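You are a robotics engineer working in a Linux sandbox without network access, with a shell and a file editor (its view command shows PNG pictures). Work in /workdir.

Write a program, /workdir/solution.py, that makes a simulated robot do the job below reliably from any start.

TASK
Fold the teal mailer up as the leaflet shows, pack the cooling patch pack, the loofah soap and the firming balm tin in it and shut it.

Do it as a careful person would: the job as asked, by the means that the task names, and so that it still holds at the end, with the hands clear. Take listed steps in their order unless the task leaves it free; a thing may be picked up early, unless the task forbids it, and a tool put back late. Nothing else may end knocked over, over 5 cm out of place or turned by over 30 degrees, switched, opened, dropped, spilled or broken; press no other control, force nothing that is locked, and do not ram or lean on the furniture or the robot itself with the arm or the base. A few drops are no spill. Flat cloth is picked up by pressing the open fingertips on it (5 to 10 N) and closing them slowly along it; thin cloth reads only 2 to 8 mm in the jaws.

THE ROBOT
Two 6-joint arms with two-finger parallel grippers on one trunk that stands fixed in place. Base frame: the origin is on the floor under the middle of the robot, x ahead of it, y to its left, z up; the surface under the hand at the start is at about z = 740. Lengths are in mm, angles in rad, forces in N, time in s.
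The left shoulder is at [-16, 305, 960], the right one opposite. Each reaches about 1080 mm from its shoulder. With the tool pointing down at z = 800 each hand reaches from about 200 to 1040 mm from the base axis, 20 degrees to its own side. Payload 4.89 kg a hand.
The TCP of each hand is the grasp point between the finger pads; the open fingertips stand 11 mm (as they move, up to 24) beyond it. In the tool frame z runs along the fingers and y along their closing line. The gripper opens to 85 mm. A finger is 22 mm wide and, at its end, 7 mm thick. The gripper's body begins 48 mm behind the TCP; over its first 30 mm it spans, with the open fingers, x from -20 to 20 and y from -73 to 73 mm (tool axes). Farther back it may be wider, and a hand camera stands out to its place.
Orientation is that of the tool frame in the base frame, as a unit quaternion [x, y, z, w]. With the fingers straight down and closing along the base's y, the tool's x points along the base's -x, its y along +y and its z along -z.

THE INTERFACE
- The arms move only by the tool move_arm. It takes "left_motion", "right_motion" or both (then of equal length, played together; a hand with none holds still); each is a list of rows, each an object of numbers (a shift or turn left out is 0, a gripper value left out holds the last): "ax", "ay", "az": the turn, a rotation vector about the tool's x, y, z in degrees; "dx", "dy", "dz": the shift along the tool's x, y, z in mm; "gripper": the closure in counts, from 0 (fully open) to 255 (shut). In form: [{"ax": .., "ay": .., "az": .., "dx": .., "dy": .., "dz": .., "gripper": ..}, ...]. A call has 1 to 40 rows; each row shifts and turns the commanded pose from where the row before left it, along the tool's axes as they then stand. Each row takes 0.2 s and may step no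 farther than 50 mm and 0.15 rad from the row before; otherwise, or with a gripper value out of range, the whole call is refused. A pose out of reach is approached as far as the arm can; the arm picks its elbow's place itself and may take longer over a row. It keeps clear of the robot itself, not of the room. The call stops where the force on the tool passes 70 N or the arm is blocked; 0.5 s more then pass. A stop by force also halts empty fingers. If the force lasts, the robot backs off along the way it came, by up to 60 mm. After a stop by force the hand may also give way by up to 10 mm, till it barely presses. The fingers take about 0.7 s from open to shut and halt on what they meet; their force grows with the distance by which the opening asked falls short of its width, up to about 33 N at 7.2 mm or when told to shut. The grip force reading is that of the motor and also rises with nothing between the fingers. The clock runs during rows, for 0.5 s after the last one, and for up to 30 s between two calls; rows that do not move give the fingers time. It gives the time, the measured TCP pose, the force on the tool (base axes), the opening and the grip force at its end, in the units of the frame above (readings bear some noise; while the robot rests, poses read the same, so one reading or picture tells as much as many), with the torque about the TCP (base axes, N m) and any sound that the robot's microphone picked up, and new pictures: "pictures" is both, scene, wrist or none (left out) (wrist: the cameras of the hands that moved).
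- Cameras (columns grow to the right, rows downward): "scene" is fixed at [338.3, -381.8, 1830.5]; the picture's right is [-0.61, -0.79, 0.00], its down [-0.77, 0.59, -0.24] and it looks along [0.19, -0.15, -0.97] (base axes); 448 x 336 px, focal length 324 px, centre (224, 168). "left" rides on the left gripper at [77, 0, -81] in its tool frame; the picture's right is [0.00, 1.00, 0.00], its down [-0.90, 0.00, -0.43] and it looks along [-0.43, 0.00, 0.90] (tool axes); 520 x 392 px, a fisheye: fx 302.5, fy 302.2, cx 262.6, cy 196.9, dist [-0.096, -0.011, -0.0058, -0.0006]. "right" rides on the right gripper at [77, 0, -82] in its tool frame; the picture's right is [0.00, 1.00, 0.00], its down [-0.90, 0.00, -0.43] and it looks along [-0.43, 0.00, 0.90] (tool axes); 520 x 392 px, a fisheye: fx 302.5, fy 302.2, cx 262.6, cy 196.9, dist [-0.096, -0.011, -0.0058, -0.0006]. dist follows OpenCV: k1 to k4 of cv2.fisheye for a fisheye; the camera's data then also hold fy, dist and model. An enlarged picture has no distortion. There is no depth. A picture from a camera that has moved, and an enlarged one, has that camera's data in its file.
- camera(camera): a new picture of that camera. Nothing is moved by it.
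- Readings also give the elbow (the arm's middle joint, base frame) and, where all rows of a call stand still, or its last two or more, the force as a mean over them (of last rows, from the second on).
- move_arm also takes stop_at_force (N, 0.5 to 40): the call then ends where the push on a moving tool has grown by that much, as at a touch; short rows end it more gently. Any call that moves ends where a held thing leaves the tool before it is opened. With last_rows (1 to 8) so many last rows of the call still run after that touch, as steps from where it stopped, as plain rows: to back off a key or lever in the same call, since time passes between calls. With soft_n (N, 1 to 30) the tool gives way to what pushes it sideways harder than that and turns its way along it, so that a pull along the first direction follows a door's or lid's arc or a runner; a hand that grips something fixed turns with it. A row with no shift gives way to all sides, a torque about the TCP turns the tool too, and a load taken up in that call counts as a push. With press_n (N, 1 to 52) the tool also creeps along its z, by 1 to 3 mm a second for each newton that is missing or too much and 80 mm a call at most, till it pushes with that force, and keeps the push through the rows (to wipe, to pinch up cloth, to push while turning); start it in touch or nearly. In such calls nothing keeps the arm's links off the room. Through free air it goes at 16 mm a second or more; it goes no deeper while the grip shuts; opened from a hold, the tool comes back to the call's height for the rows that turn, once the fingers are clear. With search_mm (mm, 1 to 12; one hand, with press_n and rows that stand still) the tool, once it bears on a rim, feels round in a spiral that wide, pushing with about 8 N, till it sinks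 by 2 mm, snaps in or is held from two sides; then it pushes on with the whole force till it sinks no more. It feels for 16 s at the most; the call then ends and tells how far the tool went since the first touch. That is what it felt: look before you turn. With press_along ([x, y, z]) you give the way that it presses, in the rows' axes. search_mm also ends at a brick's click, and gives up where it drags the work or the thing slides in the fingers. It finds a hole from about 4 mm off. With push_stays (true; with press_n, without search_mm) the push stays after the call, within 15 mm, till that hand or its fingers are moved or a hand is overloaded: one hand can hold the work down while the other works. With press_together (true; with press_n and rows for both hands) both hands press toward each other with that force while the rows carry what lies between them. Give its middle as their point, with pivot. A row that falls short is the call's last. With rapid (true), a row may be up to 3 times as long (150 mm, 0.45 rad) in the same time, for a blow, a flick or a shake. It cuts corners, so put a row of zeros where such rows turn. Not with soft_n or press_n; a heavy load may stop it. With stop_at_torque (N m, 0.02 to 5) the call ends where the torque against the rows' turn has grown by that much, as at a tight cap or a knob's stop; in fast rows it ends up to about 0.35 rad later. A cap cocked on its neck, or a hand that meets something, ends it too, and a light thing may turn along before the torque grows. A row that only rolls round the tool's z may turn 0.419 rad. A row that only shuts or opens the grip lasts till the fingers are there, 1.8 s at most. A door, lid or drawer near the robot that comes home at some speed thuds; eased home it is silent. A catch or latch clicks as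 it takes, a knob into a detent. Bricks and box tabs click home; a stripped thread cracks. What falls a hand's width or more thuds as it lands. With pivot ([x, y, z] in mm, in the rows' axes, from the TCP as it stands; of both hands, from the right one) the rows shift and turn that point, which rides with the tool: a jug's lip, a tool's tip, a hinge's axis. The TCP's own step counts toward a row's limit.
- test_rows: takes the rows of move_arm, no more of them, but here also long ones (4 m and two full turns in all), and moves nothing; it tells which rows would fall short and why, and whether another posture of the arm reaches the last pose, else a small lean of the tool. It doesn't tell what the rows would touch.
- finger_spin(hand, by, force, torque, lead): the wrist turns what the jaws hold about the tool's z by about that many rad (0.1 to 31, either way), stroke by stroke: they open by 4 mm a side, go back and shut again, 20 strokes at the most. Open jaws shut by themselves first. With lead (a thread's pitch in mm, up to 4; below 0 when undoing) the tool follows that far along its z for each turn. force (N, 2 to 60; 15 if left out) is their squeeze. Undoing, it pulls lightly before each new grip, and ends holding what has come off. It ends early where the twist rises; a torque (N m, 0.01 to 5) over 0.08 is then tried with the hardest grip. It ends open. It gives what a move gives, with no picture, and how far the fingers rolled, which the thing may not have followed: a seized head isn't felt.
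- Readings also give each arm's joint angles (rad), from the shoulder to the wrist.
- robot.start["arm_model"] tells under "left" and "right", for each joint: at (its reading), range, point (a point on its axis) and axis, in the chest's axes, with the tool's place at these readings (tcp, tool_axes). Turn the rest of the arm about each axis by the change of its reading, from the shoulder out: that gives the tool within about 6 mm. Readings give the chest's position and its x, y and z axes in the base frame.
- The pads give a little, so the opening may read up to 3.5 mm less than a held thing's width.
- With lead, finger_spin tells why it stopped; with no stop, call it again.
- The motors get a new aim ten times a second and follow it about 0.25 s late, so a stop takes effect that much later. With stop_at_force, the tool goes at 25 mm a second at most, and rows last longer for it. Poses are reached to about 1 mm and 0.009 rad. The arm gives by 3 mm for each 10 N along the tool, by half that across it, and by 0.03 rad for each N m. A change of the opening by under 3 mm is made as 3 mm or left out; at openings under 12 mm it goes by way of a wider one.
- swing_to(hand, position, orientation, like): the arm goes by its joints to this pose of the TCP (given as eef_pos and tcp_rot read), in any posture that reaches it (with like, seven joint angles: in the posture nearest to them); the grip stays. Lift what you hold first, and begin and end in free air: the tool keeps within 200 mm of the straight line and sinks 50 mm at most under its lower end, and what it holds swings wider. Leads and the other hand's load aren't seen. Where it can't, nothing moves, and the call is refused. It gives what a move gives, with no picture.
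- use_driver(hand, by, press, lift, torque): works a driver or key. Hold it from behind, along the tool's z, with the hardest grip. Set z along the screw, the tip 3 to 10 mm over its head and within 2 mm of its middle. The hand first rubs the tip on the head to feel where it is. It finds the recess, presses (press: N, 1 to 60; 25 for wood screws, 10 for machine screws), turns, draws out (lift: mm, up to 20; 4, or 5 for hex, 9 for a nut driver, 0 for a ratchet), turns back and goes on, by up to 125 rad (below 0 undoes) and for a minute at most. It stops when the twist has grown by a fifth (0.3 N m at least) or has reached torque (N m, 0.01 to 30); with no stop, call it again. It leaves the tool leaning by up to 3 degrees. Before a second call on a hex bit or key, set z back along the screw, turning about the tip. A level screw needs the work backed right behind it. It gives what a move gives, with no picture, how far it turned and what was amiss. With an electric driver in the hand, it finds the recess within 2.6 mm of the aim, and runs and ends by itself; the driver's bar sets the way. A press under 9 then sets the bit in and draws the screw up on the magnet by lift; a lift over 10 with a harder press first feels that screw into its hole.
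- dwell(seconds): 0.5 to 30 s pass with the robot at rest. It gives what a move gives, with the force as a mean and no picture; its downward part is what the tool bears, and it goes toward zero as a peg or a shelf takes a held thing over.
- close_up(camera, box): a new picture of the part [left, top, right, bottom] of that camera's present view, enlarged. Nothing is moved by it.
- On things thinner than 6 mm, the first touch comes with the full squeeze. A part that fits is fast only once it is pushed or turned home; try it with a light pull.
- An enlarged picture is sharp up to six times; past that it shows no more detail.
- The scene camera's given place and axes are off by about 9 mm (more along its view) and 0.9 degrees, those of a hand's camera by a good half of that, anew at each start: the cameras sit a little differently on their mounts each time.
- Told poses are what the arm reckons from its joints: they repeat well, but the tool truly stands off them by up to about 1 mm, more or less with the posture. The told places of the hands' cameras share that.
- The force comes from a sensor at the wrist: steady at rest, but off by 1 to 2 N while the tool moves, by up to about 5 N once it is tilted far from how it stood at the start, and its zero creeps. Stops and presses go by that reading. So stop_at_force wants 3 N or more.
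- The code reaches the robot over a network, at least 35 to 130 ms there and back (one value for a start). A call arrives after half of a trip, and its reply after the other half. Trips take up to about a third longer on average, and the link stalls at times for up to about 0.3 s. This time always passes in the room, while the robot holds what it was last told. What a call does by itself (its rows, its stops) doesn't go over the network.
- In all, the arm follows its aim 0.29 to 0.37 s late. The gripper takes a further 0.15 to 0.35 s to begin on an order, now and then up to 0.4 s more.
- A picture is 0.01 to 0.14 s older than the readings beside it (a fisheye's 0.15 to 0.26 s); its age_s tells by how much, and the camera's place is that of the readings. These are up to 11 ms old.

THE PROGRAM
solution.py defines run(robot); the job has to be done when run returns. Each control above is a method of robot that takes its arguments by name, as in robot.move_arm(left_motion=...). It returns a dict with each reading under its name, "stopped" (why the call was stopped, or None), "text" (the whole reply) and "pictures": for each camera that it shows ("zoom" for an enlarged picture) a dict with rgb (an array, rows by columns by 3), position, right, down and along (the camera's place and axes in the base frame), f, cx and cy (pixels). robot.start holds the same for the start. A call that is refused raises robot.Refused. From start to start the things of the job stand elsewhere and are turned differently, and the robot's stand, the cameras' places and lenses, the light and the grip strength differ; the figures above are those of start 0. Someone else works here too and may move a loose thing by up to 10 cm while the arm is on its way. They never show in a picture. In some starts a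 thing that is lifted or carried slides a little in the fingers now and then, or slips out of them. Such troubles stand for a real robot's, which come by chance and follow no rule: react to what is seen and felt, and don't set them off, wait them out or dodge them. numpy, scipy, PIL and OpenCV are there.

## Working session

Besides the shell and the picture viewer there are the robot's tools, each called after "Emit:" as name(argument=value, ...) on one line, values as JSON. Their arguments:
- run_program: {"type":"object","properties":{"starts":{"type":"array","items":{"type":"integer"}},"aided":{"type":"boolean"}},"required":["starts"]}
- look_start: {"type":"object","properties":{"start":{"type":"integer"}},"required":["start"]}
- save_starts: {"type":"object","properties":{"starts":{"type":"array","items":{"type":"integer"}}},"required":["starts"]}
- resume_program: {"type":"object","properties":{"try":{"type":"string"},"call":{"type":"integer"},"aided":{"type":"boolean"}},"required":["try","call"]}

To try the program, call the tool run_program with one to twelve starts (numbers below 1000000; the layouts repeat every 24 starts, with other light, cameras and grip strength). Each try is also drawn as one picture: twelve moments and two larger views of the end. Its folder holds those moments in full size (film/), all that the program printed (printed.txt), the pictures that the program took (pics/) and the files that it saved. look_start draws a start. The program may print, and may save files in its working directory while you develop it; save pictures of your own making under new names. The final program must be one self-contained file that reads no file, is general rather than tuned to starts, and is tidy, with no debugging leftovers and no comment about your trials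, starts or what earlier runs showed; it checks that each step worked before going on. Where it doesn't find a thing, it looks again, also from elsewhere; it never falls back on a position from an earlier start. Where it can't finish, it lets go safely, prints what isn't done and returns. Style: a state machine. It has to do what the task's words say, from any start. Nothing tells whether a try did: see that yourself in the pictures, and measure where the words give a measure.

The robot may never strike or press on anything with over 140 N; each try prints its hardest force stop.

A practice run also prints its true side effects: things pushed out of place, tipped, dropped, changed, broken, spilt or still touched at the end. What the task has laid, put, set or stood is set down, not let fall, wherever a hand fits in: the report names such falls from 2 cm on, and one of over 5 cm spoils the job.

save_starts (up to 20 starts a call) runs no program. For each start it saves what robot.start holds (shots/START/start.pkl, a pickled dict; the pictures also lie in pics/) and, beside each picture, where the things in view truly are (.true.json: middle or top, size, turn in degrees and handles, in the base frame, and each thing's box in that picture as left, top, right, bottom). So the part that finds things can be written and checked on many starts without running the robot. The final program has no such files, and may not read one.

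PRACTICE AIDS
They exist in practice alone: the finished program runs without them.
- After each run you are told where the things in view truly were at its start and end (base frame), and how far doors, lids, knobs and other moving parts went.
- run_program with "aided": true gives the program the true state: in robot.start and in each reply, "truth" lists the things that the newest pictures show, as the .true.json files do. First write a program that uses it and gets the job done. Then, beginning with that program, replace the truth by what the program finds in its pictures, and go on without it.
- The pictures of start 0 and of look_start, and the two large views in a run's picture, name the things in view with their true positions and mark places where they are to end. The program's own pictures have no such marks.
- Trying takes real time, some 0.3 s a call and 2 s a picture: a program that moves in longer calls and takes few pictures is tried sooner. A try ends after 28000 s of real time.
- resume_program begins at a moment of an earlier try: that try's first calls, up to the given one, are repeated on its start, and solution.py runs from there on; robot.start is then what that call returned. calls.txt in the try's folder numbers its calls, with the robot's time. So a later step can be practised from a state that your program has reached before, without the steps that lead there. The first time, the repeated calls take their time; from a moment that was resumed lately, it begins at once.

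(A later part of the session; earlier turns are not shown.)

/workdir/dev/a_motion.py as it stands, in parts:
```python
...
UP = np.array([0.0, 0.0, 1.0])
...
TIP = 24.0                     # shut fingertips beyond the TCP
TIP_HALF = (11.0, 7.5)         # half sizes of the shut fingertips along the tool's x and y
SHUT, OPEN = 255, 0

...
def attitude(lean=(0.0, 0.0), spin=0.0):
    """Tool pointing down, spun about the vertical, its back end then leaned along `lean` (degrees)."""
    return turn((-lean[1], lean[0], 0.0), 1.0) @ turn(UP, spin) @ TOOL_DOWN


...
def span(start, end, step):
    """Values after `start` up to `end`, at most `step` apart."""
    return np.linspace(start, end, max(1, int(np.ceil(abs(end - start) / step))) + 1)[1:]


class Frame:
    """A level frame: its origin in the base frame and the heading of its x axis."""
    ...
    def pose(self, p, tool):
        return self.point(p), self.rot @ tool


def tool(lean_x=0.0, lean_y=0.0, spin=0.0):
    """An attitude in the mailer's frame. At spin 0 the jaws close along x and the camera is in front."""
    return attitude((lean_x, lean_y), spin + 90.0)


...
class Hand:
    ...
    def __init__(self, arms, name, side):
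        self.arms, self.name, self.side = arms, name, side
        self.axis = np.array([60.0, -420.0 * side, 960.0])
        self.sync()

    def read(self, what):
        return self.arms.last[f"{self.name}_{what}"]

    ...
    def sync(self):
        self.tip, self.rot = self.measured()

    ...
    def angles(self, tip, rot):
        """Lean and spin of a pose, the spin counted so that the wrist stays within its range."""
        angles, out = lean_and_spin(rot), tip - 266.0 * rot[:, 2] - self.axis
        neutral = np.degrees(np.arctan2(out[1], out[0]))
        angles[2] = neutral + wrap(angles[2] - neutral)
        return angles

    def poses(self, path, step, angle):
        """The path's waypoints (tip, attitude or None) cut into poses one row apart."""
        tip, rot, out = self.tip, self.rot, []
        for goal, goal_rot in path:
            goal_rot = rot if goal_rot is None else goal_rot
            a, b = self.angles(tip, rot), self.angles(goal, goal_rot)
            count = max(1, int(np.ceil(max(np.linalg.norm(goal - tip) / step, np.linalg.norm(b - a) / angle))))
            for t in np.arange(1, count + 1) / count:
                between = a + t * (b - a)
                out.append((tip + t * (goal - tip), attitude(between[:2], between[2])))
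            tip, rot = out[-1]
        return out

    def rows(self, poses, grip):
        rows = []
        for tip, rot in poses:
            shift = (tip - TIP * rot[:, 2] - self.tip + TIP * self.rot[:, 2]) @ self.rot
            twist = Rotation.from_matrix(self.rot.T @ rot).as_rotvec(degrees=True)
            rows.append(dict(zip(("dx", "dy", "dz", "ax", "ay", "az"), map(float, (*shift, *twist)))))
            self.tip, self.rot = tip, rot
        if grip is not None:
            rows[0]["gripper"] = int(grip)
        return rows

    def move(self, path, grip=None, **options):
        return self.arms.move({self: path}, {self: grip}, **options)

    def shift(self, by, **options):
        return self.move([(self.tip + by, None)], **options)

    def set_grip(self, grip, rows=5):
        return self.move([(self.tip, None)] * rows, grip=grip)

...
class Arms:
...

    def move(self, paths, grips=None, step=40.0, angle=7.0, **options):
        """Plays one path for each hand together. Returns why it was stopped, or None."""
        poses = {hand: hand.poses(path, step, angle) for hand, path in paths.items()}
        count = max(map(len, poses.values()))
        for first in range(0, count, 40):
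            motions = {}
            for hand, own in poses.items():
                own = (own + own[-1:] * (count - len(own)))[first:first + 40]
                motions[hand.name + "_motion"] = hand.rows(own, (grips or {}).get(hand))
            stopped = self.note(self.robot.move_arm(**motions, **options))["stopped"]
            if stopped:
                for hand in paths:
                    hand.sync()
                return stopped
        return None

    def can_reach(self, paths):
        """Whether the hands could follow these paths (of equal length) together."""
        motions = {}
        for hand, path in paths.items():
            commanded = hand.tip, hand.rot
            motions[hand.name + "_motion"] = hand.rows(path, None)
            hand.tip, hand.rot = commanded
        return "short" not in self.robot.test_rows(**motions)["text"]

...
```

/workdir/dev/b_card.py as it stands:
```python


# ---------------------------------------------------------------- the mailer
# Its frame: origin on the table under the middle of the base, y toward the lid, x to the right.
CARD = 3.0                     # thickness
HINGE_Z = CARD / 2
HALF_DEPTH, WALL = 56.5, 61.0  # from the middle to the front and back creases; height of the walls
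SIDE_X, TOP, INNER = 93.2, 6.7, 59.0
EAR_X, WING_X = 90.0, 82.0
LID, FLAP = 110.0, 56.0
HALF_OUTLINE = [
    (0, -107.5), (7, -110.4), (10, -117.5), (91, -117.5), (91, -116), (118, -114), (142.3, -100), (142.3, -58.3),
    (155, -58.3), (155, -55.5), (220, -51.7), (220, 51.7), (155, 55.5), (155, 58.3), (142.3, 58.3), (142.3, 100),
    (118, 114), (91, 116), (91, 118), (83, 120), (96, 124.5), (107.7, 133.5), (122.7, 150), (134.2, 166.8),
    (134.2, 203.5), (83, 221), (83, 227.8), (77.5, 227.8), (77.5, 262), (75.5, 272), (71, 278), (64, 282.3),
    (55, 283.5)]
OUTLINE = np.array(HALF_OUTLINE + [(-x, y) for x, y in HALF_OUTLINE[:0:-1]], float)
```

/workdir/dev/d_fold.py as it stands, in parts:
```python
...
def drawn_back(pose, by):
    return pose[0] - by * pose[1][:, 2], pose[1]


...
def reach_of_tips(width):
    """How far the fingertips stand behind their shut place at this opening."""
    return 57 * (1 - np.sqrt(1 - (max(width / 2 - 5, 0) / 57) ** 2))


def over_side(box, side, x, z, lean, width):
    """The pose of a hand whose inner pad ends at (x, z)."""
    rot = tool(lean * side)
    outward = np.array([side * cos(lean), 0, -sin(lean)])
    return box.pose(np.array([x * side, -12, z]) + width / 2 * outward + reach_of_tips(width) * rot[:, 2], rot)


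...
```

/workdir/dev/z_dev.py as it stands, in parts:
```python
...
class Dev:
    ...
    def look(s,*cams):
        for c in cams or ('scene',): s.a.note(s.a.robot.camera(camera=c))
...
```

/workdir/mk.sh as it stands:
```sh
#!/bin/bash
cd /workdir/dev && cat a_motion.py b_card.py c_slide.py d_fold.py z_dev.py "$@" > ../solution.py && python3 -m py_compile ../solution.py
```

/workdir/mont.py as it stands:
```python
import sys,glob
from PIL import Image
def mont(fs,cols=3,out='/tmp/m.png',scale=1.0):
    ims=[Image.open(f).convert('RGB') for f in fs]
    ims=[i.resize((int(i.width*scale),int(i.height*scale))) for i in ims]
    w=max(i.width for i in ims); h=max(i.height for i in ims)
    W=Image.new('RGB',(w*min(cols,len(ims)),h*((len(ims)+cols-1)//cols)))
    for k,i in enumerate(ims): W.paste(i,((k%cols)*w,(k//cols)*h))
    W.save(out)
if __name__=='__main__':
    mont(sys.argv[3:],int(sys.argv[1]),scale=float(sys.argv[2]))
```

View /tmp/m.png

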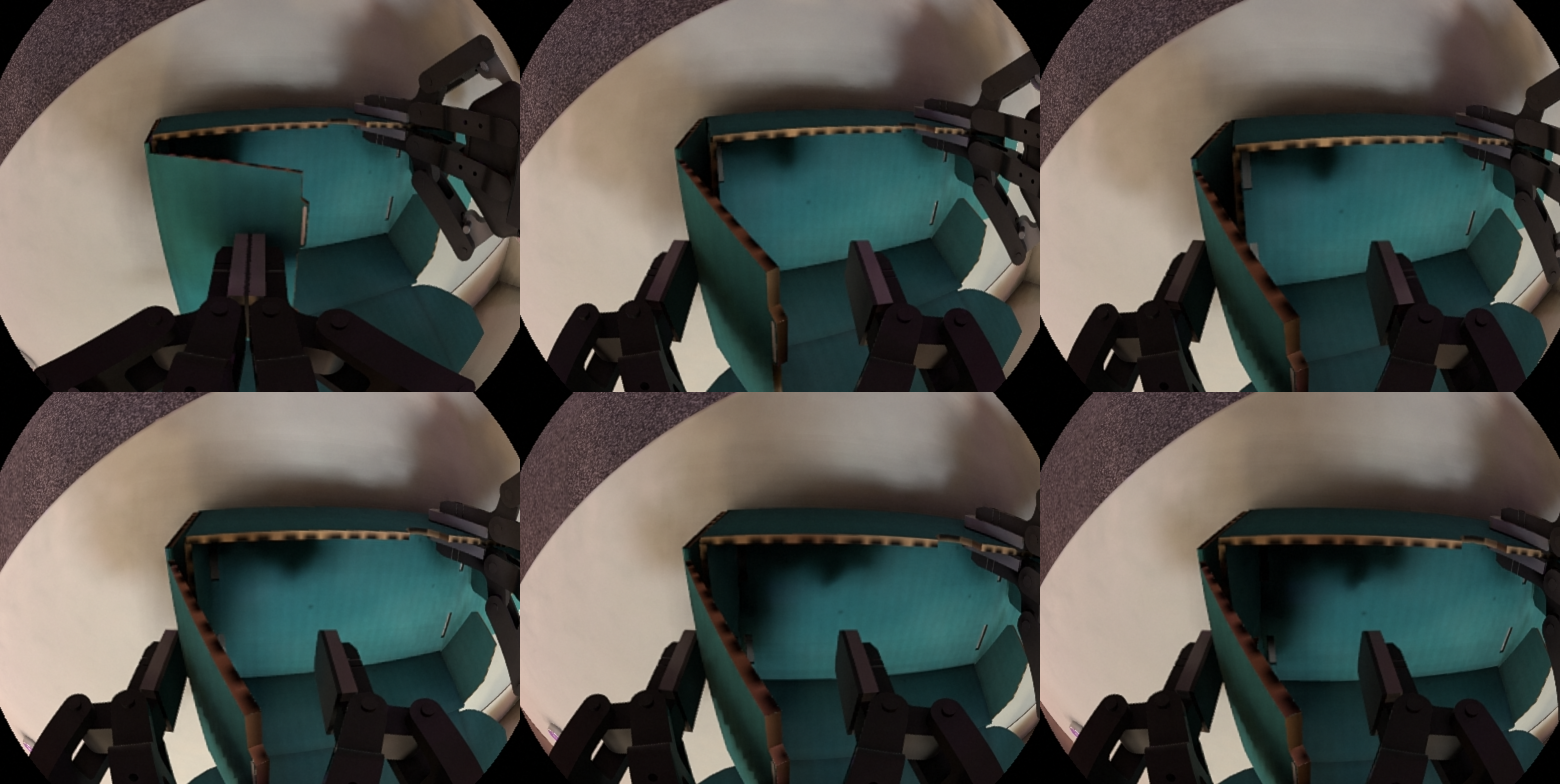

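View /workdir/runs/035_start9/film.png

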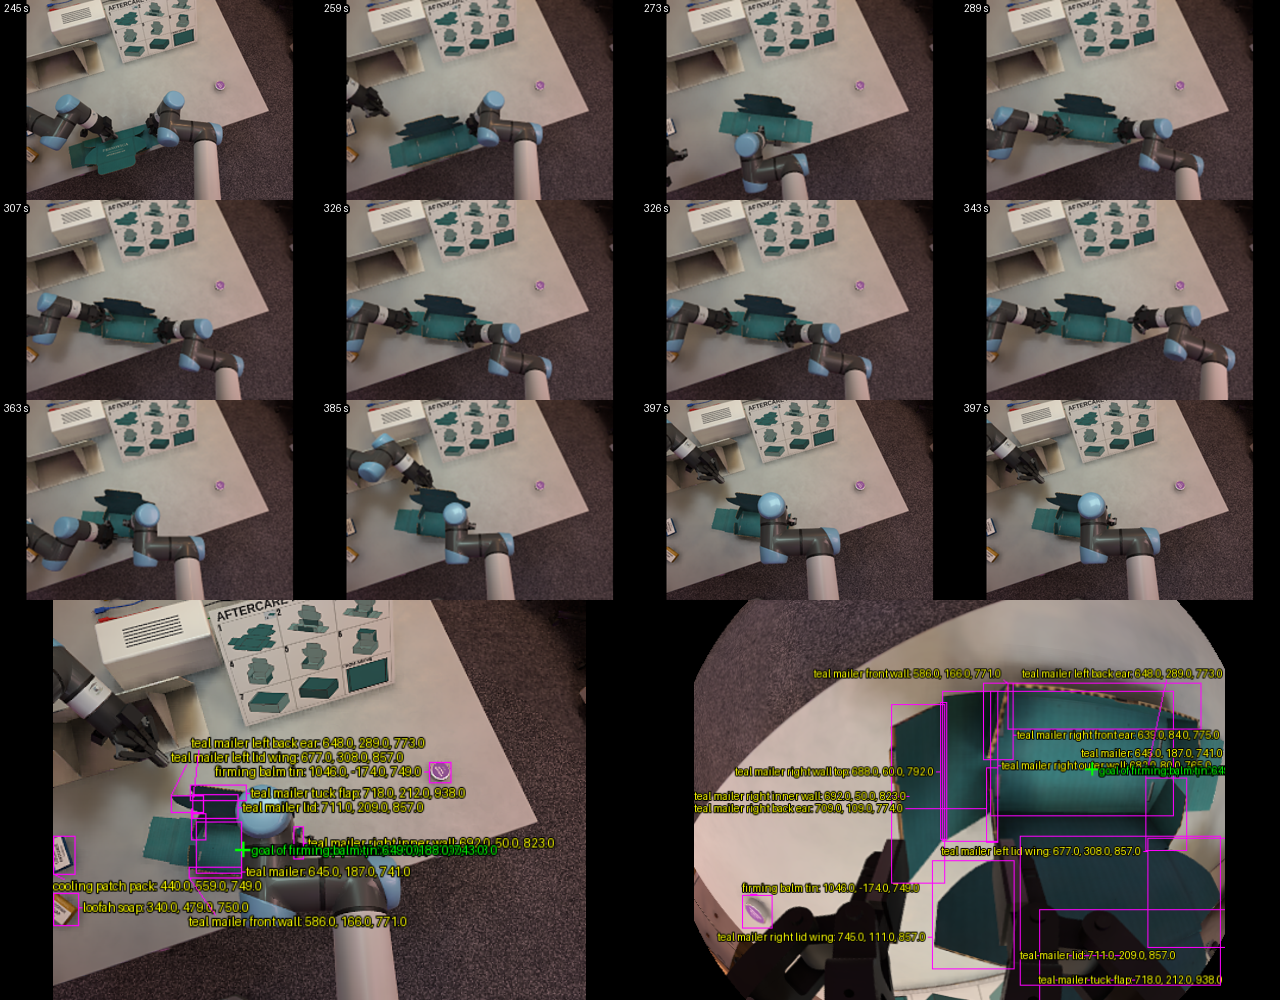

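```bash
cd /workdir; cat runs/033_start9/printed.txt | cut -c1-170; python3 - <<'E'
import re
s=open('dev/a_motion.py').read()
s=s.replace('''        self.axis = np.array([60.0, -420.0 * side, 960.0])
        self.sync()
''','''        self.axis = np.array([60.0, -420.0 * side, 960.0])
        self.width = self.read("grip_width")
        self.sync()
''')
old=s[s.index('    def poses(self'):s.index('    def shift(self')]
new='''    def poses(self, path, step, angle):
        """The path's waypoints (tip, attitude or None, perhaps an opening) cut into poses one row apart."""
        tip, rot, width, out = self.tip, self.rot, self.width, []
        for goal, goal_rot, *opening in path:
            a, b = self.angles(tip, rot), self.angles(goal, rot if goal_rot is None else goal_rot)
            wider = opening[0] - width if opening else 0.0
            count = max(np.linalg.norm(goal - tip) / step, np.linalg.norm(b - a) / angle, abs(wider) / step / 1.5)
            for t in span(0, 1, 1 / max(count, 1)):
                between = a + t * (b - a)
                out.append((tip + t * (goal - tip), attitude(between[:2], between[2]), width + t * wider))
            tip, rot, width = out[-1]
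        return out

    def rows(self, poses):
        rows = []
        for tip, rot, width in poses:
            shift = (tip - TIP * rot[:, 2] - self.tip + TIP * self.rot[:, 2]) @ self.rot
            twist = Rotation.from_matrix(self.rot.T @ rot).as_rotvec(degrees=True)
            rows.append(dict(zip(("dx", "dy", "dz", "ax", "ay", "az"), map(float, (*shift, *twist)))))
            rows[-1]["gripper"] = int(np.clip(round(255 * (1 - width / OPEN)), 0, 255))
            self.tip, self.rot, self.width = tip, rot, width
        return rows

    def move(self, path, width=None, **options):
        return self.arms.move({self: path}, {self: width}, **options)

'''
s=s.replace(old,new)
s=s.replace("SHUT, OPEN = 255, 0","SHUT, OPEN = 0.0, 85.3")
s=s.replace('''    def set_grip(self, grip, rows=5):
        return self.move([(self.tip, None)] * rows, grip=grip)''','''    def set_grip(self, width, rows=5):
        return self.move([(self.tip, None)] * rows, width)''')
s=s.replace('''    def move(self, paths, grips=None, step=40.0, angle=7.0, **options):
        """Plays one path for each hand together. Returns why it was stopped, or None."""
''','''    def move(self, paths, widths=None, step=40.0, angle=7.0, **options):
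        """Plays one path for each hand together, the jaws going to `widths` at once. Returns why it stopped, or None."""
        for hand, width in (widths or {}).items():
            hand.width = hand.width if width is None else width
''')
s=s.replace("hand.rows(own, (grips or {}).get(hand))","hand.rows(own)")
s=s.replace('''hand.rows(path, None)''','''hand.rows([(tip, rot, hand.width) for tip, rot in path])''')
s=s.replace('''return "short" not in self.robot.test_rows(**motions)["text"]''','''return "every row is in reach" in self.robot.test_rows(**motions)["text"]''')
open('dev/a_motion.py','w').write(s)
for f in ['d_fold','t2','t3','t4','t6','t8','t9','x1','x3']:
    s=open(f'dev/{f}.py').read()
    s=re.sub(r'def counts\(width\):\s*return[^\n]*\n','',s)
    s=s.replace('grip=','width=')
    s=re.sub(r'counts\(([^()]*)\)',r'\1',s)
    open(f'dev/{f}.py','w').write(s)
s=open('dev/d_fold.py').read()
s=s.replace('''    return box.pose(np.array([x * side, -12, z]) + width / 2 * outward + reach_of_tips(width) * rot[:, 2], rot)''','''    return *box.pose(np.array([x * side, -12, z]) + width / 2 * outward + reach_of_tips(width) * rot[:, 2], rot), width''')
open('dev/d_fold.py','w').write(s)
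E
cat > dev/u1.py <<'E'
def run(robot):
    arms=Arms(robot); D=Dev(arms); F=Frame([653,152,740],-70); H,W=arms.both; s=1; H.width=W.width=0
    def go(tag,x,z,lean,w,step=3):
        W.move([over_side(F,s,x,z,lean,w)],step=step,pictures='wrist'); D.angles(tag); D.hand(W,F)
    go('low',52,70,15,0); go('open',50,68,15,58); go('level',46,56,10,58); go('down',46,42,0,54); go('down',48,32,0,48); go('30',66,26,0,30); go('14',81,24,0,14)
    W.move([over_side(F,s,85,24,0,10)]); W.set_grip(SHUT); D.look('right'); D.angles('shut'); D.hand(W,F)
    H.set_grip(35); H.move([drawn_back((H.tip,H.rot),100)]); D.look('right'); D.angles('free')
    W.shift(-UP*6,step=2); D.look('right'); D.angles('lower'); D.hand(W,F)
E
./mk.sh u1.py
```

```text
135 t=229 BW=39 FW=78 L=7 TF=1 [558.0, 146.0, 742.0] -48.0 0
   left tip=[-60.8 -75.6 153.5] cmd=[-60.  -75.  152.8] F=[-0.3  1.6  0.9] w=0.0 st=175
rest t=233 BW=63 FW=78 L=1 TF=1 [558.0, 146.0, 742.0] -48.0 0
behind t=240 BW=87 FW=78 L=1 RIW=1 TF=1 [558.0, 146.0, 742.0] -48.0 0
149 t=245 BW=140 FW=78 LBE=-5 L=2 RBE=-5 TF=1 [558.0, 146.0, 741.0] -48.0 0
   left tip=[ 9.  26.3 34.4] cmd=[10.  25.  27.7] F=[ 0.8  3.1 15.8] w=0.0 st=439
rest t=259 BW=83 FW=78 LBE=-1 L=1 RBE=-1 TF=1 [559.0, 146.0, 742.0] -48.0 0
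dragged t=276 BW=81 FW=78 LBE=-1 L=1 RBE=-1 TF=1 [650.0, 149.0, 741.0] -70.0 0
ear t=289 BW=81 FW=77 LBE=-1 LFE=137 L=1 RBE=-1 TF=1 [651.0, 150.0, 741.0] -70.0 0
   left tip=[-72.6 -29.4  18.7] cmd=[-71.1 -27.6  18. ] F=[-0.9  0.3  0.8] w=0.0 st=360
rest t=297 BW=81 FW=76 LBE=-1 LFE=79 L=1 RBE=-1 TF=1 [651.0, 150.0, 741.0] -70.0 0
ear t=302 BW=86 FW=76 LBE=132 LFE=79 L=1 RBE=-1 TF=1 [651.0, 150.0, 741.0] -70.0 0
   left tip=[-73.   25.6  17.6] cmd=[-71.1  27.6  18. ] F=[-1.4  0.2  1.4] w=0.0 st=412
rest t=310 BW=86 FW=76 LBE=75 LFE=79 L=1 RBE=-1 TF=1 [651.0, 150.0, 741.0] -70.0 0
ear t=322 BW=82 FW=78 LBE=75 LFE=79 L=1 RBE=-1 RFE=137 TF=1 [652.0, 149.0, 742.0] -70.0 0
   right tip=[ 71.1 -27.9  18.7] cmd=[ 71.1 -27.6  18. ] F=[0.5 0.1 0. ] w=0.0 st=618
rest t=329 BW=82 FW=78 LBE=75 LFE=79 L=1 RBE=-1 RFE=79 TF=1 [652.0, 149.0, 742.0] -70.0 0
ear t=335 BW=85 FW=78 LBE=75 LFE=79 L=1 RBE=135 RFE=79 TF=1 [652.0, 149.0, 742.0] -70.0 0
   right tip=[72.  26.8 18.4] cmd=[71.1 27.6 18. ] F=[ 0.1 -0.5  0.2] w=0.0 st=673
rest t=342 BW=84 FW=78 LBE=75 LFE=79 L=1 RBE=77 RFE=79 TF=1 [652.0, 149.0, 742.0] -70.0 0
lifted t=352 BW=80 FW=73 LBE=75 LFE=78 LOW=4 LWT=1 L=1 RBE=77 RFE=79 TF=1 [653.0, 146.0, 763.0] -71.0 10
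lowered t=356 BW=80 FW=87 LBE=75 LFE=78 LOW=1 LWT=1 L=1 RBE=77 RFE=79 RIW=5 ROW=11 RWT=6 TF=1 [653.0, 151.0, 742.0] -70.0 0
   left tip=[-30.2 -56.9  28.1] cmd=[-30.  -57.9  23.5] F=[ 1.1 -1.3 12.3] w=2.9 st=389
100 t=361 BW=77 FW=87 LBE=75 LFE=78 LOW=1 LWT=1 L=1 RBE=90 RFE=90 RIW=6 ROW=90 RWT=7 TF=1 [653.0, 152.0, 741.0] -70.0 0
   right tip=[ 86.2 -12.8 110.3] cmd=[ 86.3 -12.  109.9] F=[ 0.9 -0.4 -0.1] w=0.0 st=646
   left tip=[-30.1 -56.6  27.9] cmd=[-30.  -57.9  23.5] F=[ 0.9 -0.7 11.1] w=2.9 st=389
over t=363 BW=77 FW=87 LBE=75 LFE=78 LOW=1 LWT=1 L=1 RBE=93 RFE=90 RIW=14 ROW=90 RWT=47 TF=1 [653.0, 152.0, 742.0] -70.0 0
   right tip=[ 52.7 -13.   88.3] cmd=[ 51.7 -12.   87.3] F=[1.8 0.4 1.4] w=0.0 st=670
open t=365 BW=77 FW=87 LBE=75 LFE=78 LOW=1 LWT=1 L=1 RBE=92 RFE=89 RIW=12 ROW=89 RWT=61 TF=1 [653.0, 152.0, 741.0] -70.0 0
   right tip=[ 70.1 -13.3  74. ] cmd=[ 69.7 -12.   73.3] F=[-0.5 -0.8  1.8] w=49.9 st=665
level t=366 BW=78 FW=87 LBE=75 LFE=78 LOW=1 LWT=1 L=1 RBE=99 RFE=90 RIW=20 ROW=90 RWT=68 TF=1 [653.0, 152.0, 741.0] -70.0 0
   right tip=[ 72.  -12.8  59.4] cmd=[ 70.  -12.   54.1] F=[ 3.9 -3.2 11.8] w=51.9 st=665
down t=369 BW=78 FW=86 LBE=75 LFE=78 LOW=1 LWT=1 L=1 RBE=98 RFE=111 RIW=60 ROW=92 RWT=58 TF=1 [653.0, 154.0, 741.0] -70.0 0
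   right tip=[ 78.1 -11.4  47.1] cmd=[ 71.  -12.   32.4] F=[19.4 -5.4 27.6] w=57.1 st=678
30 t=370 BW=78 FW=86 LBE=75 LFE=78 LOW=1 LWT=1 L=1 RBE=93 RFE=95 RIW=104 ROW=91 RWT=52 TF=1 [652.0, 156.0, 741.0] -69.0 0
   right tip=[ 86.4 -10.2  29.8] cmd=[ 81.  -12.   19.1] F=[15.7 -0.4 20.1] w=55.1 st=673
10 t=372 BW=79 FW=87 LBE=75 LFE=78 LOW=1 LWT=1 L=1 RBE=92 RFE=90 RIW=111 ROW=90 RWT=51 TF=1 [652.0, 156.0, 741.0] -69.0 0
   right tip=[ 88.5 -10.3  22.6] cmd=[ 90. -12.  12.] F=[ 0.3  0.6 19.6] w=55.1 st=669
   left tip=[-33.5 -56.6  27.5] cmd=[-30.  -57.9  23.5] F=[-10.4   1.9   8.5] w=3.2 st=389
   right tip=[ 94.3 -11.7  13.9] cmd=[ 90. -12.  12.] F=[10.6  1.   2.8] w=45.2 st=669
   STOP stopped in row 3 (right hand): the held thing left the tool; the commanded pose is now the measured one
done t=391 BW=81 FW=79 LBE=75 LFE=78 LOW=1 LWT=1 RBE=80 RFE=79 RIW=71 ROW=50 RWT=34 TF=1 [652.0, 152.0, 741.0] -70.0 0
```

Emit:
resume_program(try="033_start9", call=166, aided=true)

```text
start 9: the program ran to its end; ended at 390 s after 15 calls; force stops 0; side effects: kit box right inner is still touched; kit box right roll is still touched; picture: runs/036_start9/film.png
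truly, at the start (base frame, mm): teal mailer middle [734.0, 91.0, 741.0], turned -19.0 degrees; cooling patch pack middle [563.0, 356.0, 749.0], turned 53.0 degrees; teal mailer inside top [735.0, 94.0, 743.0], turned -19.0 degrees; loofah soap middle [419.0, 309.0, 750.0], turned -97.0 degrees; firming balm tin middle [1046.0, -174.0, 749.0], turned 58.0 degrees; wiring chart middle [768.0, 598.0, 873.0], turned 135.0 degrees; teal mailer front wall middle [705.0, 9.0, 741.0], turned to 0.0 degrees (shut 90.0, open 0.0); teal mailer left front ear middle [597.0, 48.0, 741.0], turned to -0.0 degrees (shut 90.0, open 0.0); teal mailer left lid wing middle [693.0, 289.0, 741.0], turned to 0.0 degrees (shut 90.0, open 0.0); teal mailer right front ear middle [814.0, -28.0, 741.0], turned to -0.0 degrees (shut 90.0, open 0.0); teal mailer tuck flap middle [818.0, 331.0, 741.0], turned to -0.0 degrees (shut 90.0, open 0.0); teal mailer left outer wall middle [617.0, 132.0, 741.0], turned to -0.0 degrees (shut 90.0, open 0.0); teal mailer left wall top middle [585.0, 143.0, 741.0], turned to 0.0 degrees (shut 90.0, open 0.0); teal mailer left back ear middle [654.0, 210.0, 741.0], turned to 0.0 degrees (shut 90.0, open 0.0); teal mailer lid middle [791.0, 253.0, 741.0], turned to -0.0 degrees (shut 90.0, open 0.0); teal mailer right outer wall middle [851.0, 50.0, 741.0], turned to -0.0 degrees (shut 90.0, open 0.0)
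truly, at the end (base frame, mm): teal mailer middle [654.0, 147.0, 744.0], turned -70.0 degrees; cooling patch pack middle [440.0, 559.0, 749.0], turned 53.0 degrees; teal mailer inside top [658.0, 149.0, 745.0], turned -70.0 degrees; firming balm tin middle [1046.0, -174.0, 749.0], turned 58.0 degrees; teal mailer right inner wall middle [682.0, 71.0, 775.0], turned to 90.4 degrees (shut 90.0, open 0.0); teal mailer right wall top middle [686.0, 61.0, 803.0], turned to 76.2 degrees (shut 90.0, open 0.0); teal mailer right outer wall middle [687.0, 59.0, 772.0], turned to 88.9 degrees (shut 90.0, open 0.0); teal mailer right front ear middle [652.0, 50.0, 774.0], turned to 89.3 degrees (shut 90.0, open 0.0); teal mailer right back ear middle [719.0, 74.0, 774.0], turned to 89.3 degrees (shut 90.0, open 0.0); teal mailer front wall middle [598.0, 126.0, 774.0], turned to 82.4 degrees (shut 90.0, open 0.0); teal mailer left front ear middle [588.0, 223.0, 778.0], turned to 78.5 degrees (shut 90.0, open 0.0); teal mailer right lid wing middle [759.0, 71.0, 857.0], turned to 0.0 degrees (shut 90.0, open 0.0); teal mailer back wall middle [712.0, 168.0, 774.0], turned to 82.1 degrees (shut 90.0, open 0.0); teal mailer lid middle [723.0, 169.0, 859.0], turned to 0.5 degrees (shut 90.0, open 0.0); teal mailer left lid wing middle [687.0, 268.0, 862.0], turned to 0.1 degrees (shut 90.0, open 0.0); teal mailer left back ear middle [656.0, 250.0, 778.0], turned to 75.2 degrees (shut 90.0, open 0.0)
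truly, parts that move: teal mailer front wall turns from 90 (shut) to 0 (open) degrees: 0 at the start, 0 to 87 on the way, 82.4 at the end; teal mailer left front ear turns from 90 (shut) to 0 (open) degrees: -0 at the start, -0 to 78.5 on the way, 78.5 at the end; teal mailer left lid wing turns from 90 (shut) to 0 (open) degrees: 0 at the start, 0 to 0.1 on the way, 0.1 at the end; teal mailer right front ear turns from 90 (shut) to 0 (open) degrees: -0 at the start, -0 to 101.6 on the way, 89.3 at the end; teal mailer tuck flap turns from 90 (shut) to 0 (open) degrees: -0 at the start, -0 to -0 on the way, -0 at the end; teal mailer left outer wall turns from 90 (shut) to 0 (open) degrees: -0 at the start, -0 to 0.8 on the way, 0.6 at the end; teal mailer left wall top turns from 90 (shut) to 0 (open) degrees: 0 at the start, 0 to 0 on the way, 0 at the end; teal mailer left back ear turns from 90 (shut) to 0 (open) degrees: 0 at the start, 0 to 75.2 on the way, 75.2 at the end
low t=365 BW=77 FW=87 LBE=75 LFE=78 LOW=1 L=1 RBE=95 RFE=89 RIW=18 ROW=89 RWT=67 [653.0, 152.0, 741.0] -70.0 0
   right tip=[ 51.5 -12.   71.1] cmd=[ 52. -12.  70.] F=[-0.2 -2.2  3.1] w=0.0 st=667
open t=368 BW=78 FW=87 LBE=75 LFE=78 LOW=1 L=1 RBE=87 RFE=88 RIW=18 ROW=81 RWT=77 [653.0, 151.0, 741.0] -70.0 0
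   right tip=[ 75.5 -11.3  56.8] cmd=[ 76.6 -12.   55.4] F=[-1.7  0.2  5.4] w=60.0 st=659
level t=370 BW=79 FW=87 LBE=75 LFE=78 LOW=1 L=1 RBE=100 RFE=89 RIW=36 ROW=88 RWT=68 [653.0, 151.0, 741.0] -70.0 0
   right tip=[ 73.  -11.5  48.8] cmd=[ 73.6 -12.   45.7] F=[-0.8 -1.5  8. ] w=61.5 st=665
down t=371 BW=80 FW=87 LBE=75 LFE=78 LOW=1 L=1 RBE=103 RFE=102 RIW=65 ROW=91 RWT=54 [653.0, 151.0, 741.0] -70.0 0
   right tip=[ 74.5 -11.2  43.4] cmd=[ 73.  -12.   37.6] F=[ 7.5 -3.6 13.8] w=58.9 st=680
down t=373 BW=80 FW=87 LBE=75 LFE=78 LOW=1 L=1 RBE=95 RFE=95 RIW=66 ROW=91 RWT=68 [652.0, 154.0, 741.0] -69.0 0
   right tip=[ 72.9 -10.5  32.3] cmd=[ 72.  -12.   28.7] F=[ 2.3 -0.   5.9] w=53.9 st=679
30 t=374 BW=80 FW=87 LBE=75 LFE=78 LOW=1 L=1 RBE=89 RFE=89 RIW=84 ROW=88 RWT=69 [652.0, 152.0, 741.0] -70.0 0
   right tip=[ 78.1 -11.8  28.8] cmd=[ 81.  -12.   25.1] F=[-4.9 -3.   9. ] w=35.7 st=675
14 t=376 BW=80 FW=87 LBE=75 LFE=78 LOW=1 L=1 RBE=89 RFE=89 RIW=89 ROW=88 RWT=68 [653.0, 150.0, 741.0] -70.0 0
   right tip=[ 82.2 -11.7  28.9] cmd=[ 88. -12.  24.] F=[-11.7  -1.9   9.6] w=34.8 st=673
shut t=383 BW=81 FW=87 LBE=75 LFE=78 LOW=1 L=1 RBE=89 RFE=89 RIW=91 ROW=89 RWT=70 [653.0, 149.0, 741.0] -70.0 0
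   right tip=[ 83.9 -11.8  28.8] cmd=[ 90. -12.  24.] F=[-12.7  -1.5  11.1] w=34.8 st=672
free t=388 BW=82 FW=82 LBE=75 LFE=78 LOW=1 RBE=89 RFE=89 RIW=91 ROW=89 RWT=74 [654.0, 147.0, 744.0] -70.0 2
lower t=390 BW=82 FW=82 LBE=75 LFE=78 LOW=1 RBE=89 RFE=89 RIW=90 ROW=89 RWT=76 [654.0, 147.0, 744.0] -70.0 1
   right tip=[ 87.7 -11.2  26.2] cmd=[ 90. -12.  18.] F=[-2.6 -2.2 17.2] w=35.1 st=672
```

```bash
cd /workdir; python3 mont.py 4 0.8 runs/036_start9/pics/*_right.png
```

```text
(no output)
```

View /tmp/m.png

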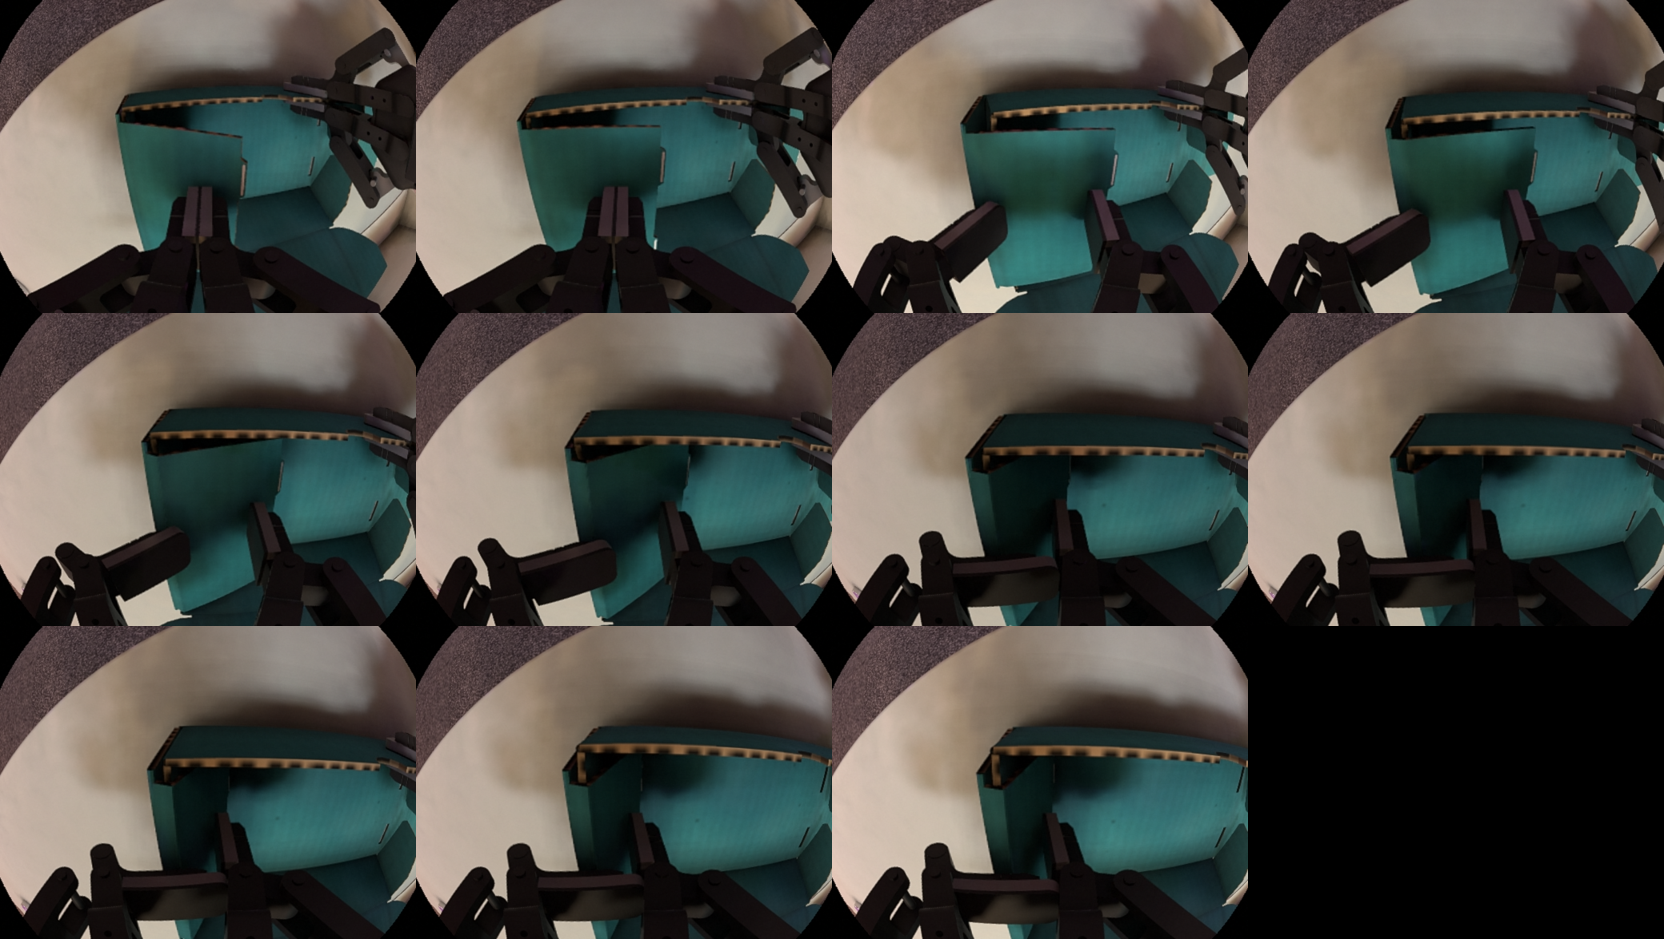

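```bash
cd /workdir
cat > dev/u1.py <<'E'
def run(robot):
    arms=Arms(robot); D=Dev(arms); F=Frame([653,152,740],-70); H,W=arms.both; s=1; H.width=W.width=0
    def go(tag,x,z,lean,w,step=3):
        W.move([over_side(F,s,x,z,lean,w)],step=step,pictures='wrist'); D.angles(tag); D.hand(W,F)
    go('up',56,84,0,0); go('open',50,82,0,66); go('level',46,56,0,66); go('down',46,42,0,56); go('down',48,32,0,48); go('30',66,30,0,30); go('14',81,30,0,14)
    W.move([over_side(F,s,85,30,0,10)]); W.set_grip(SHUT); D.look('right'); D.angles('shut'); D.hand(W,F)
    W.shift(-UP*6,step=2); D.look('right'); D.angles('lower'); D.hand(W,F)
    W.set_grip(35); W.shift(UP*80); D.look('right'); D.angles('free')
E
./mk.sh u1.py
```

```text
(no output)
```

Emit:
resume_program(try="033_start9", call=166, aided=true)

```text
start 9: the program ran to its end; ended at 387 s after 15 calls; force stops 0; side effects: kit box front is still touched; picture: runs/037_start9/film.png
truly, at the start (base frame, mm): teal mailer middle [734.0, 91.0, 741.0], turned -19.0 degrees; cooling patch pack middle [563.0, 356.0, 749.0], turned 53.0 degrees; teal mailer inside top [735.0, 94.0, 743.0], turned -19.0 degrees; loofah soap middle [419.0, 309.0, 750.0], turned -97.0 degrees; firming balm tin middle [1046.0, -174.0, 749.0], turned 58.0 degrees; wiring chart middle [768.0, 598.0, 873.0], turned 135.0 degrees; teal mailer front wall middle [705.0, 9.0, 741.0], turned to 0.0 degrees (shut 90.0, open 0.0); teal mailer left front ear middle [597.0, 48.0, 741.0], turned to -0.0 degrees (shut 90.0, open 0.0); teal mailer left lid wing middle [693.0, 289.0, 741.0], turned to 0.0 degrees (shut 90.0, open 0.0); teal mailer right front ear middle [814.0, -28.0, 741.0], turned to -0.0 degrees (shut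 90.0, open 0.0); teal mailer tuck flap middle [818.0, 331.0, 741.0], turned to -0.0 degrees (shut 90.0, open 0.0); teal mailer left outer wall middle [617.0, 132.0, 741.0], turned to -0.0 degrees (shut 90.0, open 0.0); teal mailer left wall top middle [585.0, 143.0, 741.0], turned to 0.0 degrees (shut 90.0, open 0.0); teal mailer left back ear middle [654.0, 210.0, 741.0], turned to 0.0 degrees (shut 90.0, open 0.0); teal mailer lid middle [791.0, 253.0, 741.0], turned to -0.0 degrees (shut 90.0, open 0.0); teal mailer right outer wall middle [851.0, 50.0, 741.0], turned to -0.0 degrees (shut 90.0, open 0.0)
truly, at the end (base frame, mm): teal mailer middle [653.0, 151.0, 742.0], turned -70.0 degrees; cooling patch pack middle [440.0, 559.0, 749.0], turned 53.0 degrees; teal mailer inside top [656.0, 152.0, 743.0], turned -70.0 degrees; loofah soap middle [340.0, 479.0, 750.0], turned -97.0 degrees; firming balm tin middle [1046.0, -174.0, 749.0], turned 58.0 degrees; teal mailer front wall middle [598.0, 131.0, 772.0], turned to 86.9 degrees (shut 90.0, open 0.0); teal mailer right inner wall middle [689.0, 53.0, 807.0], turned to 69.8 degrees (shut 90.0, open 0.0); teal mailer left front ear middle [588.0, 229.0, 772.0], turned to 78.5 degrees (shut 90.0, open 0.0); teal mailer right wall top middle [698.0, 27.0, 793.0], turned to 36.4 degrees (shut 90.0, open 0.0); teal mailer right lid wing middle [759.0, 79.0, 857.0], turned to 0.0 degrees (shut 90.0, open 0.0); teal mailer right front ear middle [653.0, 53.0, 772.0], turned to 84.1 degrees (shut 90.0, open 0.0); teal mailer right back ear middle [720.0, 75.0, 774.0], turned to 79.4 degrees (shut 90.0, open 0.0); teal mailer right outer wall middle [692.0, 45.0, 765.0], turned to 51.1 degrees (shut 90.0, open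 0.0); teal mailer left back ear middle [654.0, 254.0, 774.0], turned to 75.2 degrees (shut 90.0, open 0.0); teal mailer left outer wall middle [610.0, 267.0, 742.0], turned to 0.8 degrees (shut 90.0, open 0.0); teal mailer lid middle [722.0, 177.0, 856.0], turned to 0.6 degrees (shut 90.0, open 0.0)
truly, parts that move: teal mailer front wall turns from 90 (shut) to 0 (open) degrees: 0 at the start, 0 to 87 on the way, 86.9 at the end; teal mailer left front ear turns from 90 (shut) to 0 (open) degrees: -0 at the start, -0 to 78.5 on the way, 78.5 at the end; teal mailer left lid wing turns from 90 (shut) to 0 (open) degrees: 0 at the start, 0 to 0 on the way, 0 at the end; teal mailer right front ear turns from 90 (shut) to 0 (open) degrees: -0 at the start, -0 to 90.1 on the way, 84.1 at the end; teal mailer tuck flap turns from 90 (shut) to 0 (open) degrees: -0 at the start, -0 to -0 on the way, -0 at the end; teal mailer left outer wall turns from 90 (shut) to 0 (open) degrees: -0 at the start, -0 to 0.8 on the way, 0.8 at the end; teal mailer left wall top turns from 90 (shut) to 0 (open) degrees: 0 at the start, 0 to 0 on the way, 0 at the end; teal mailer left back ear turns from 90 (shut) to 0 (open) degrees: 0 at the start, 0 to 75.2 on the way, 75.2 at the end
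up t=364 FW=87 LBE=75 LFE=78 LOW=1 L=1 RBE=94 RFE=90 RIW=12 ROW=90 RWT=54 [653.0, 152.0, 741.0] -70.0 0
   right tip=[ 55.5 -11.8  84.4] cmd=[ 56. -12.  84.] F=[ 0.3 -1.3  1.7] w=0.0 st=693
open t=368 FW=87 LBE=75 LFE=78 LOW=1 L=1 RBE=91 RFE=89 RIW=10 ROW=88 RWT=64 [653.0, 151.0, 741.0] -70.0 0
   right tip=[ 82.1 -11.8  74.6] cmd=[ 83.  -12.   74.6] F=[-0.3 -0.6  1.7] w=66.1 st=682
level t=370 BW=78 FW=87 LBE=75 LFE=78 LOW=1 L=1 RBE=94 RFE=89 RIW=36 ROW=89 RWT=69 [653.0, 151.0, 741.0] -70.0 0
   right tip=[ 78.5 -11.9  48.8] cmd=[ 79.  -12.   48.6] F=[ 0.9 -1.   2.7] w=66.1 st=679
down t=372 BW=78 FW=87 LBE=75 LFE=78 LOW=1 L=1 RBE=93 RFE=89 RIW=55 ROW=89 RWT=65 [653.0, 151.0, 741.0] -70.0 0
   right tip=[ 73.6 -12.2  37.6] cmd=[ 74.  -12.   37.2] F=[0.4 0.1 2. ] w=56.3 st=679
down t=373 BW=78 FW=87 LBE=75 LFE=78 LOW=1 L=1 RBE=93 RFE=89 RIW=68 ROW=89 RWT=63 [653.0, 151.0, 741.0] -70.0 0
   right tip=[ 71.8 -11.7  29.5] cmd=[ 72.  -12.   28.7] F=[0.7 0.1 2.6] w=48.1 st=679
30 t=376 BW=78 FW=87 LBE=75 LFE=78 LOW=1 L=1 RBE=90 RFE=89 RIW=90 ROW=89 RWT=58 [653.0, 151.0, 741.0] -70.0 0
   right tip=[ 80.5 -11.8  29.2] cmd=[ 81.  -12.   29.1] F=[-0.1  1.3  2. ] w=31.3 st=676
14 t=377 BW=79 FW=87 LBE=75 LFE=78 LOW=1 L=1 RBE=89 RFE=89 RIW=110 ROW=89 RWT=54 [653.0, 151.0, 742.0] -70.0 0
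   right tip=[ 86.5 -12.4  30. ] cmd=[ 88. -12.  30.] F=[-1.9 -0.3  0.6] w=18.3 st=674
shut t=380 BW=80 FW=87 LBE=75 LFE=78 LOW=1 L=1 RBE=90 RFE=90 RIW=122 ROW=90 RWT=57 [653.0, 151.0, 742.0] -70.0 0
   right tip=[ 90.7 -12.   29.9] cmd=[ 90. -12.  30.] F=[ 2.4 -2.1  0.3] w=9.3 st=673
lower t=382 BW=81 FW=87 LBE=75 LFE=78 LOW=1 L=1 RBE=90 RFE=90 RIW=122 ROW=90 RWT=58 [653.0, 152.0, 741.0] -70.0 0
   right tip=[ 90.6 -12.   29.8] cmd=[ 90. -12.  24.] F=[ 3.3 -3.9 11. ] w=9.3 st=672
free t=386 BW=81 FW=87 LBE=75 LFE=78 LOW=1 L=1 RBE=79 RFE=84 RIW=70 ROW=51 RWT=36 [653.0, 151.0, 741.0] -70.0 0
```

```bash
cd /workdir; python3 mont.py 4 0.8 runs/037_start9/pics/*_right.png
```

```text
(no output)
```

View /tmp/m.png

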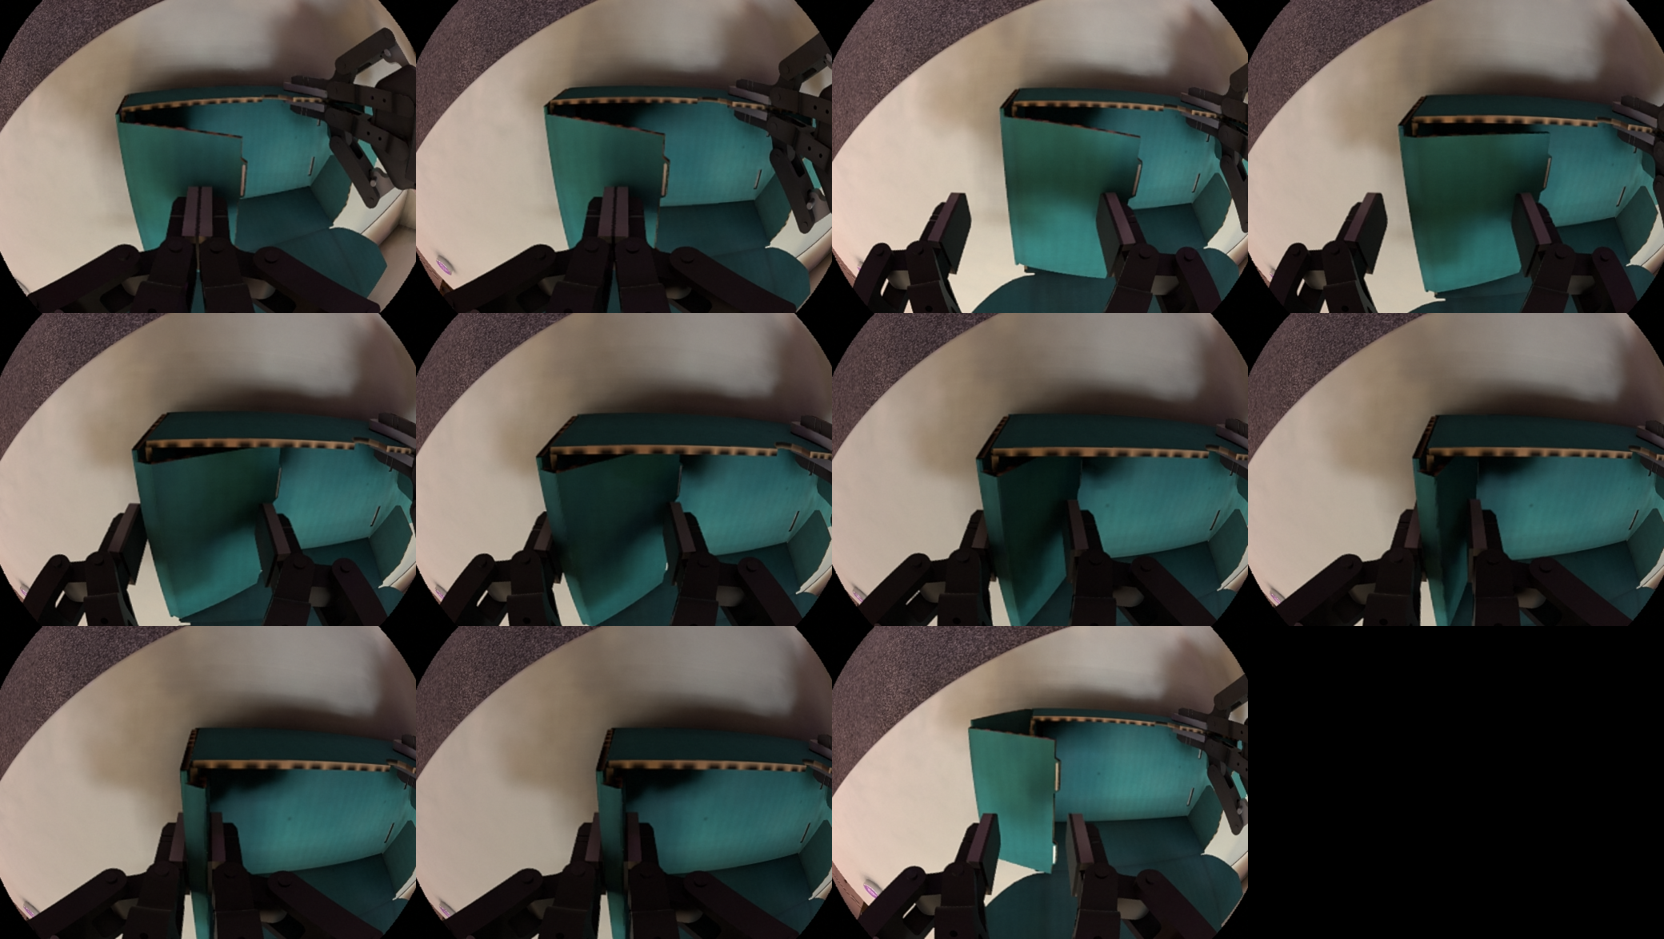

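```bash
cd /workdir
tail -32 runs/037_start9/calls.txt | cut -c1-110
```

```text
150 342.2 s move_arm
151 343.5 s move_arm
152 344.6 s move_arm
153 344.7 s camera
154 347.2 s move_arm
155 348.9 s move_arm
156 351.2 s move_arm
157 352.5 s move_arm
158 352.6 s camera
159 353.9 s move_arm
160 355.7 s move_arm
161 355.8 s camera
162 360.9 s move_arm
163 361.0 s camera
164 361.2 s camera
165 362.9 s move_arm
166 363.0 s camera
167 364.2 s move_arm
168 367.9 s move_arm
169 370.4 s move_arm
170 372.1 s move_arm
171 373.4 s move_arm
172 375.5 s move_arm
173 377.0 s move_arm
174 378.5 s move_arm
175 380.4 s move_arm
176 380.6 s camera
177 381.9 s move_arm
178 382.0 s camera
179 385.4 s move_arm
180 386.5 s move_arm
181 386.6 s camera
```

```bash
cd /workdir; cat > dev/u2.py <<'E'
def run(robot):
    arms=Arms(robot); D=Dev(arms); F=Frame([653,152,740],-70); H,W=arms.both; s=1; H.width=W.width=0
    def rep(tag):
        D.look('right'); D.angles(tag); D.hand(W,F); D.hand(H,F)
    W.shift(-UP*6,step=2)
    H.set_grip(35); H.move([drawn_back((H.tip,H.rot),100)]); rep('free')
    r=tool(-45,20,-90)
    H.move([F.pose((-200,40,170),r),F.pose((-170,120,130),r),F.pose((55,105,50),r)],SHUT); rep('behind')
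    H.move([F.pose((55,74,50),r)],step=5); rep('74')
    H.move([F.pose((55,66,50),r)],step=3); rep('66')
    for i in range(3):
        W.shift(-UP*6,step=2); rep('lower')
    W.set_grip(35); rep('open')
E
./mk.sh u2.py
```

```text
(no output)
```

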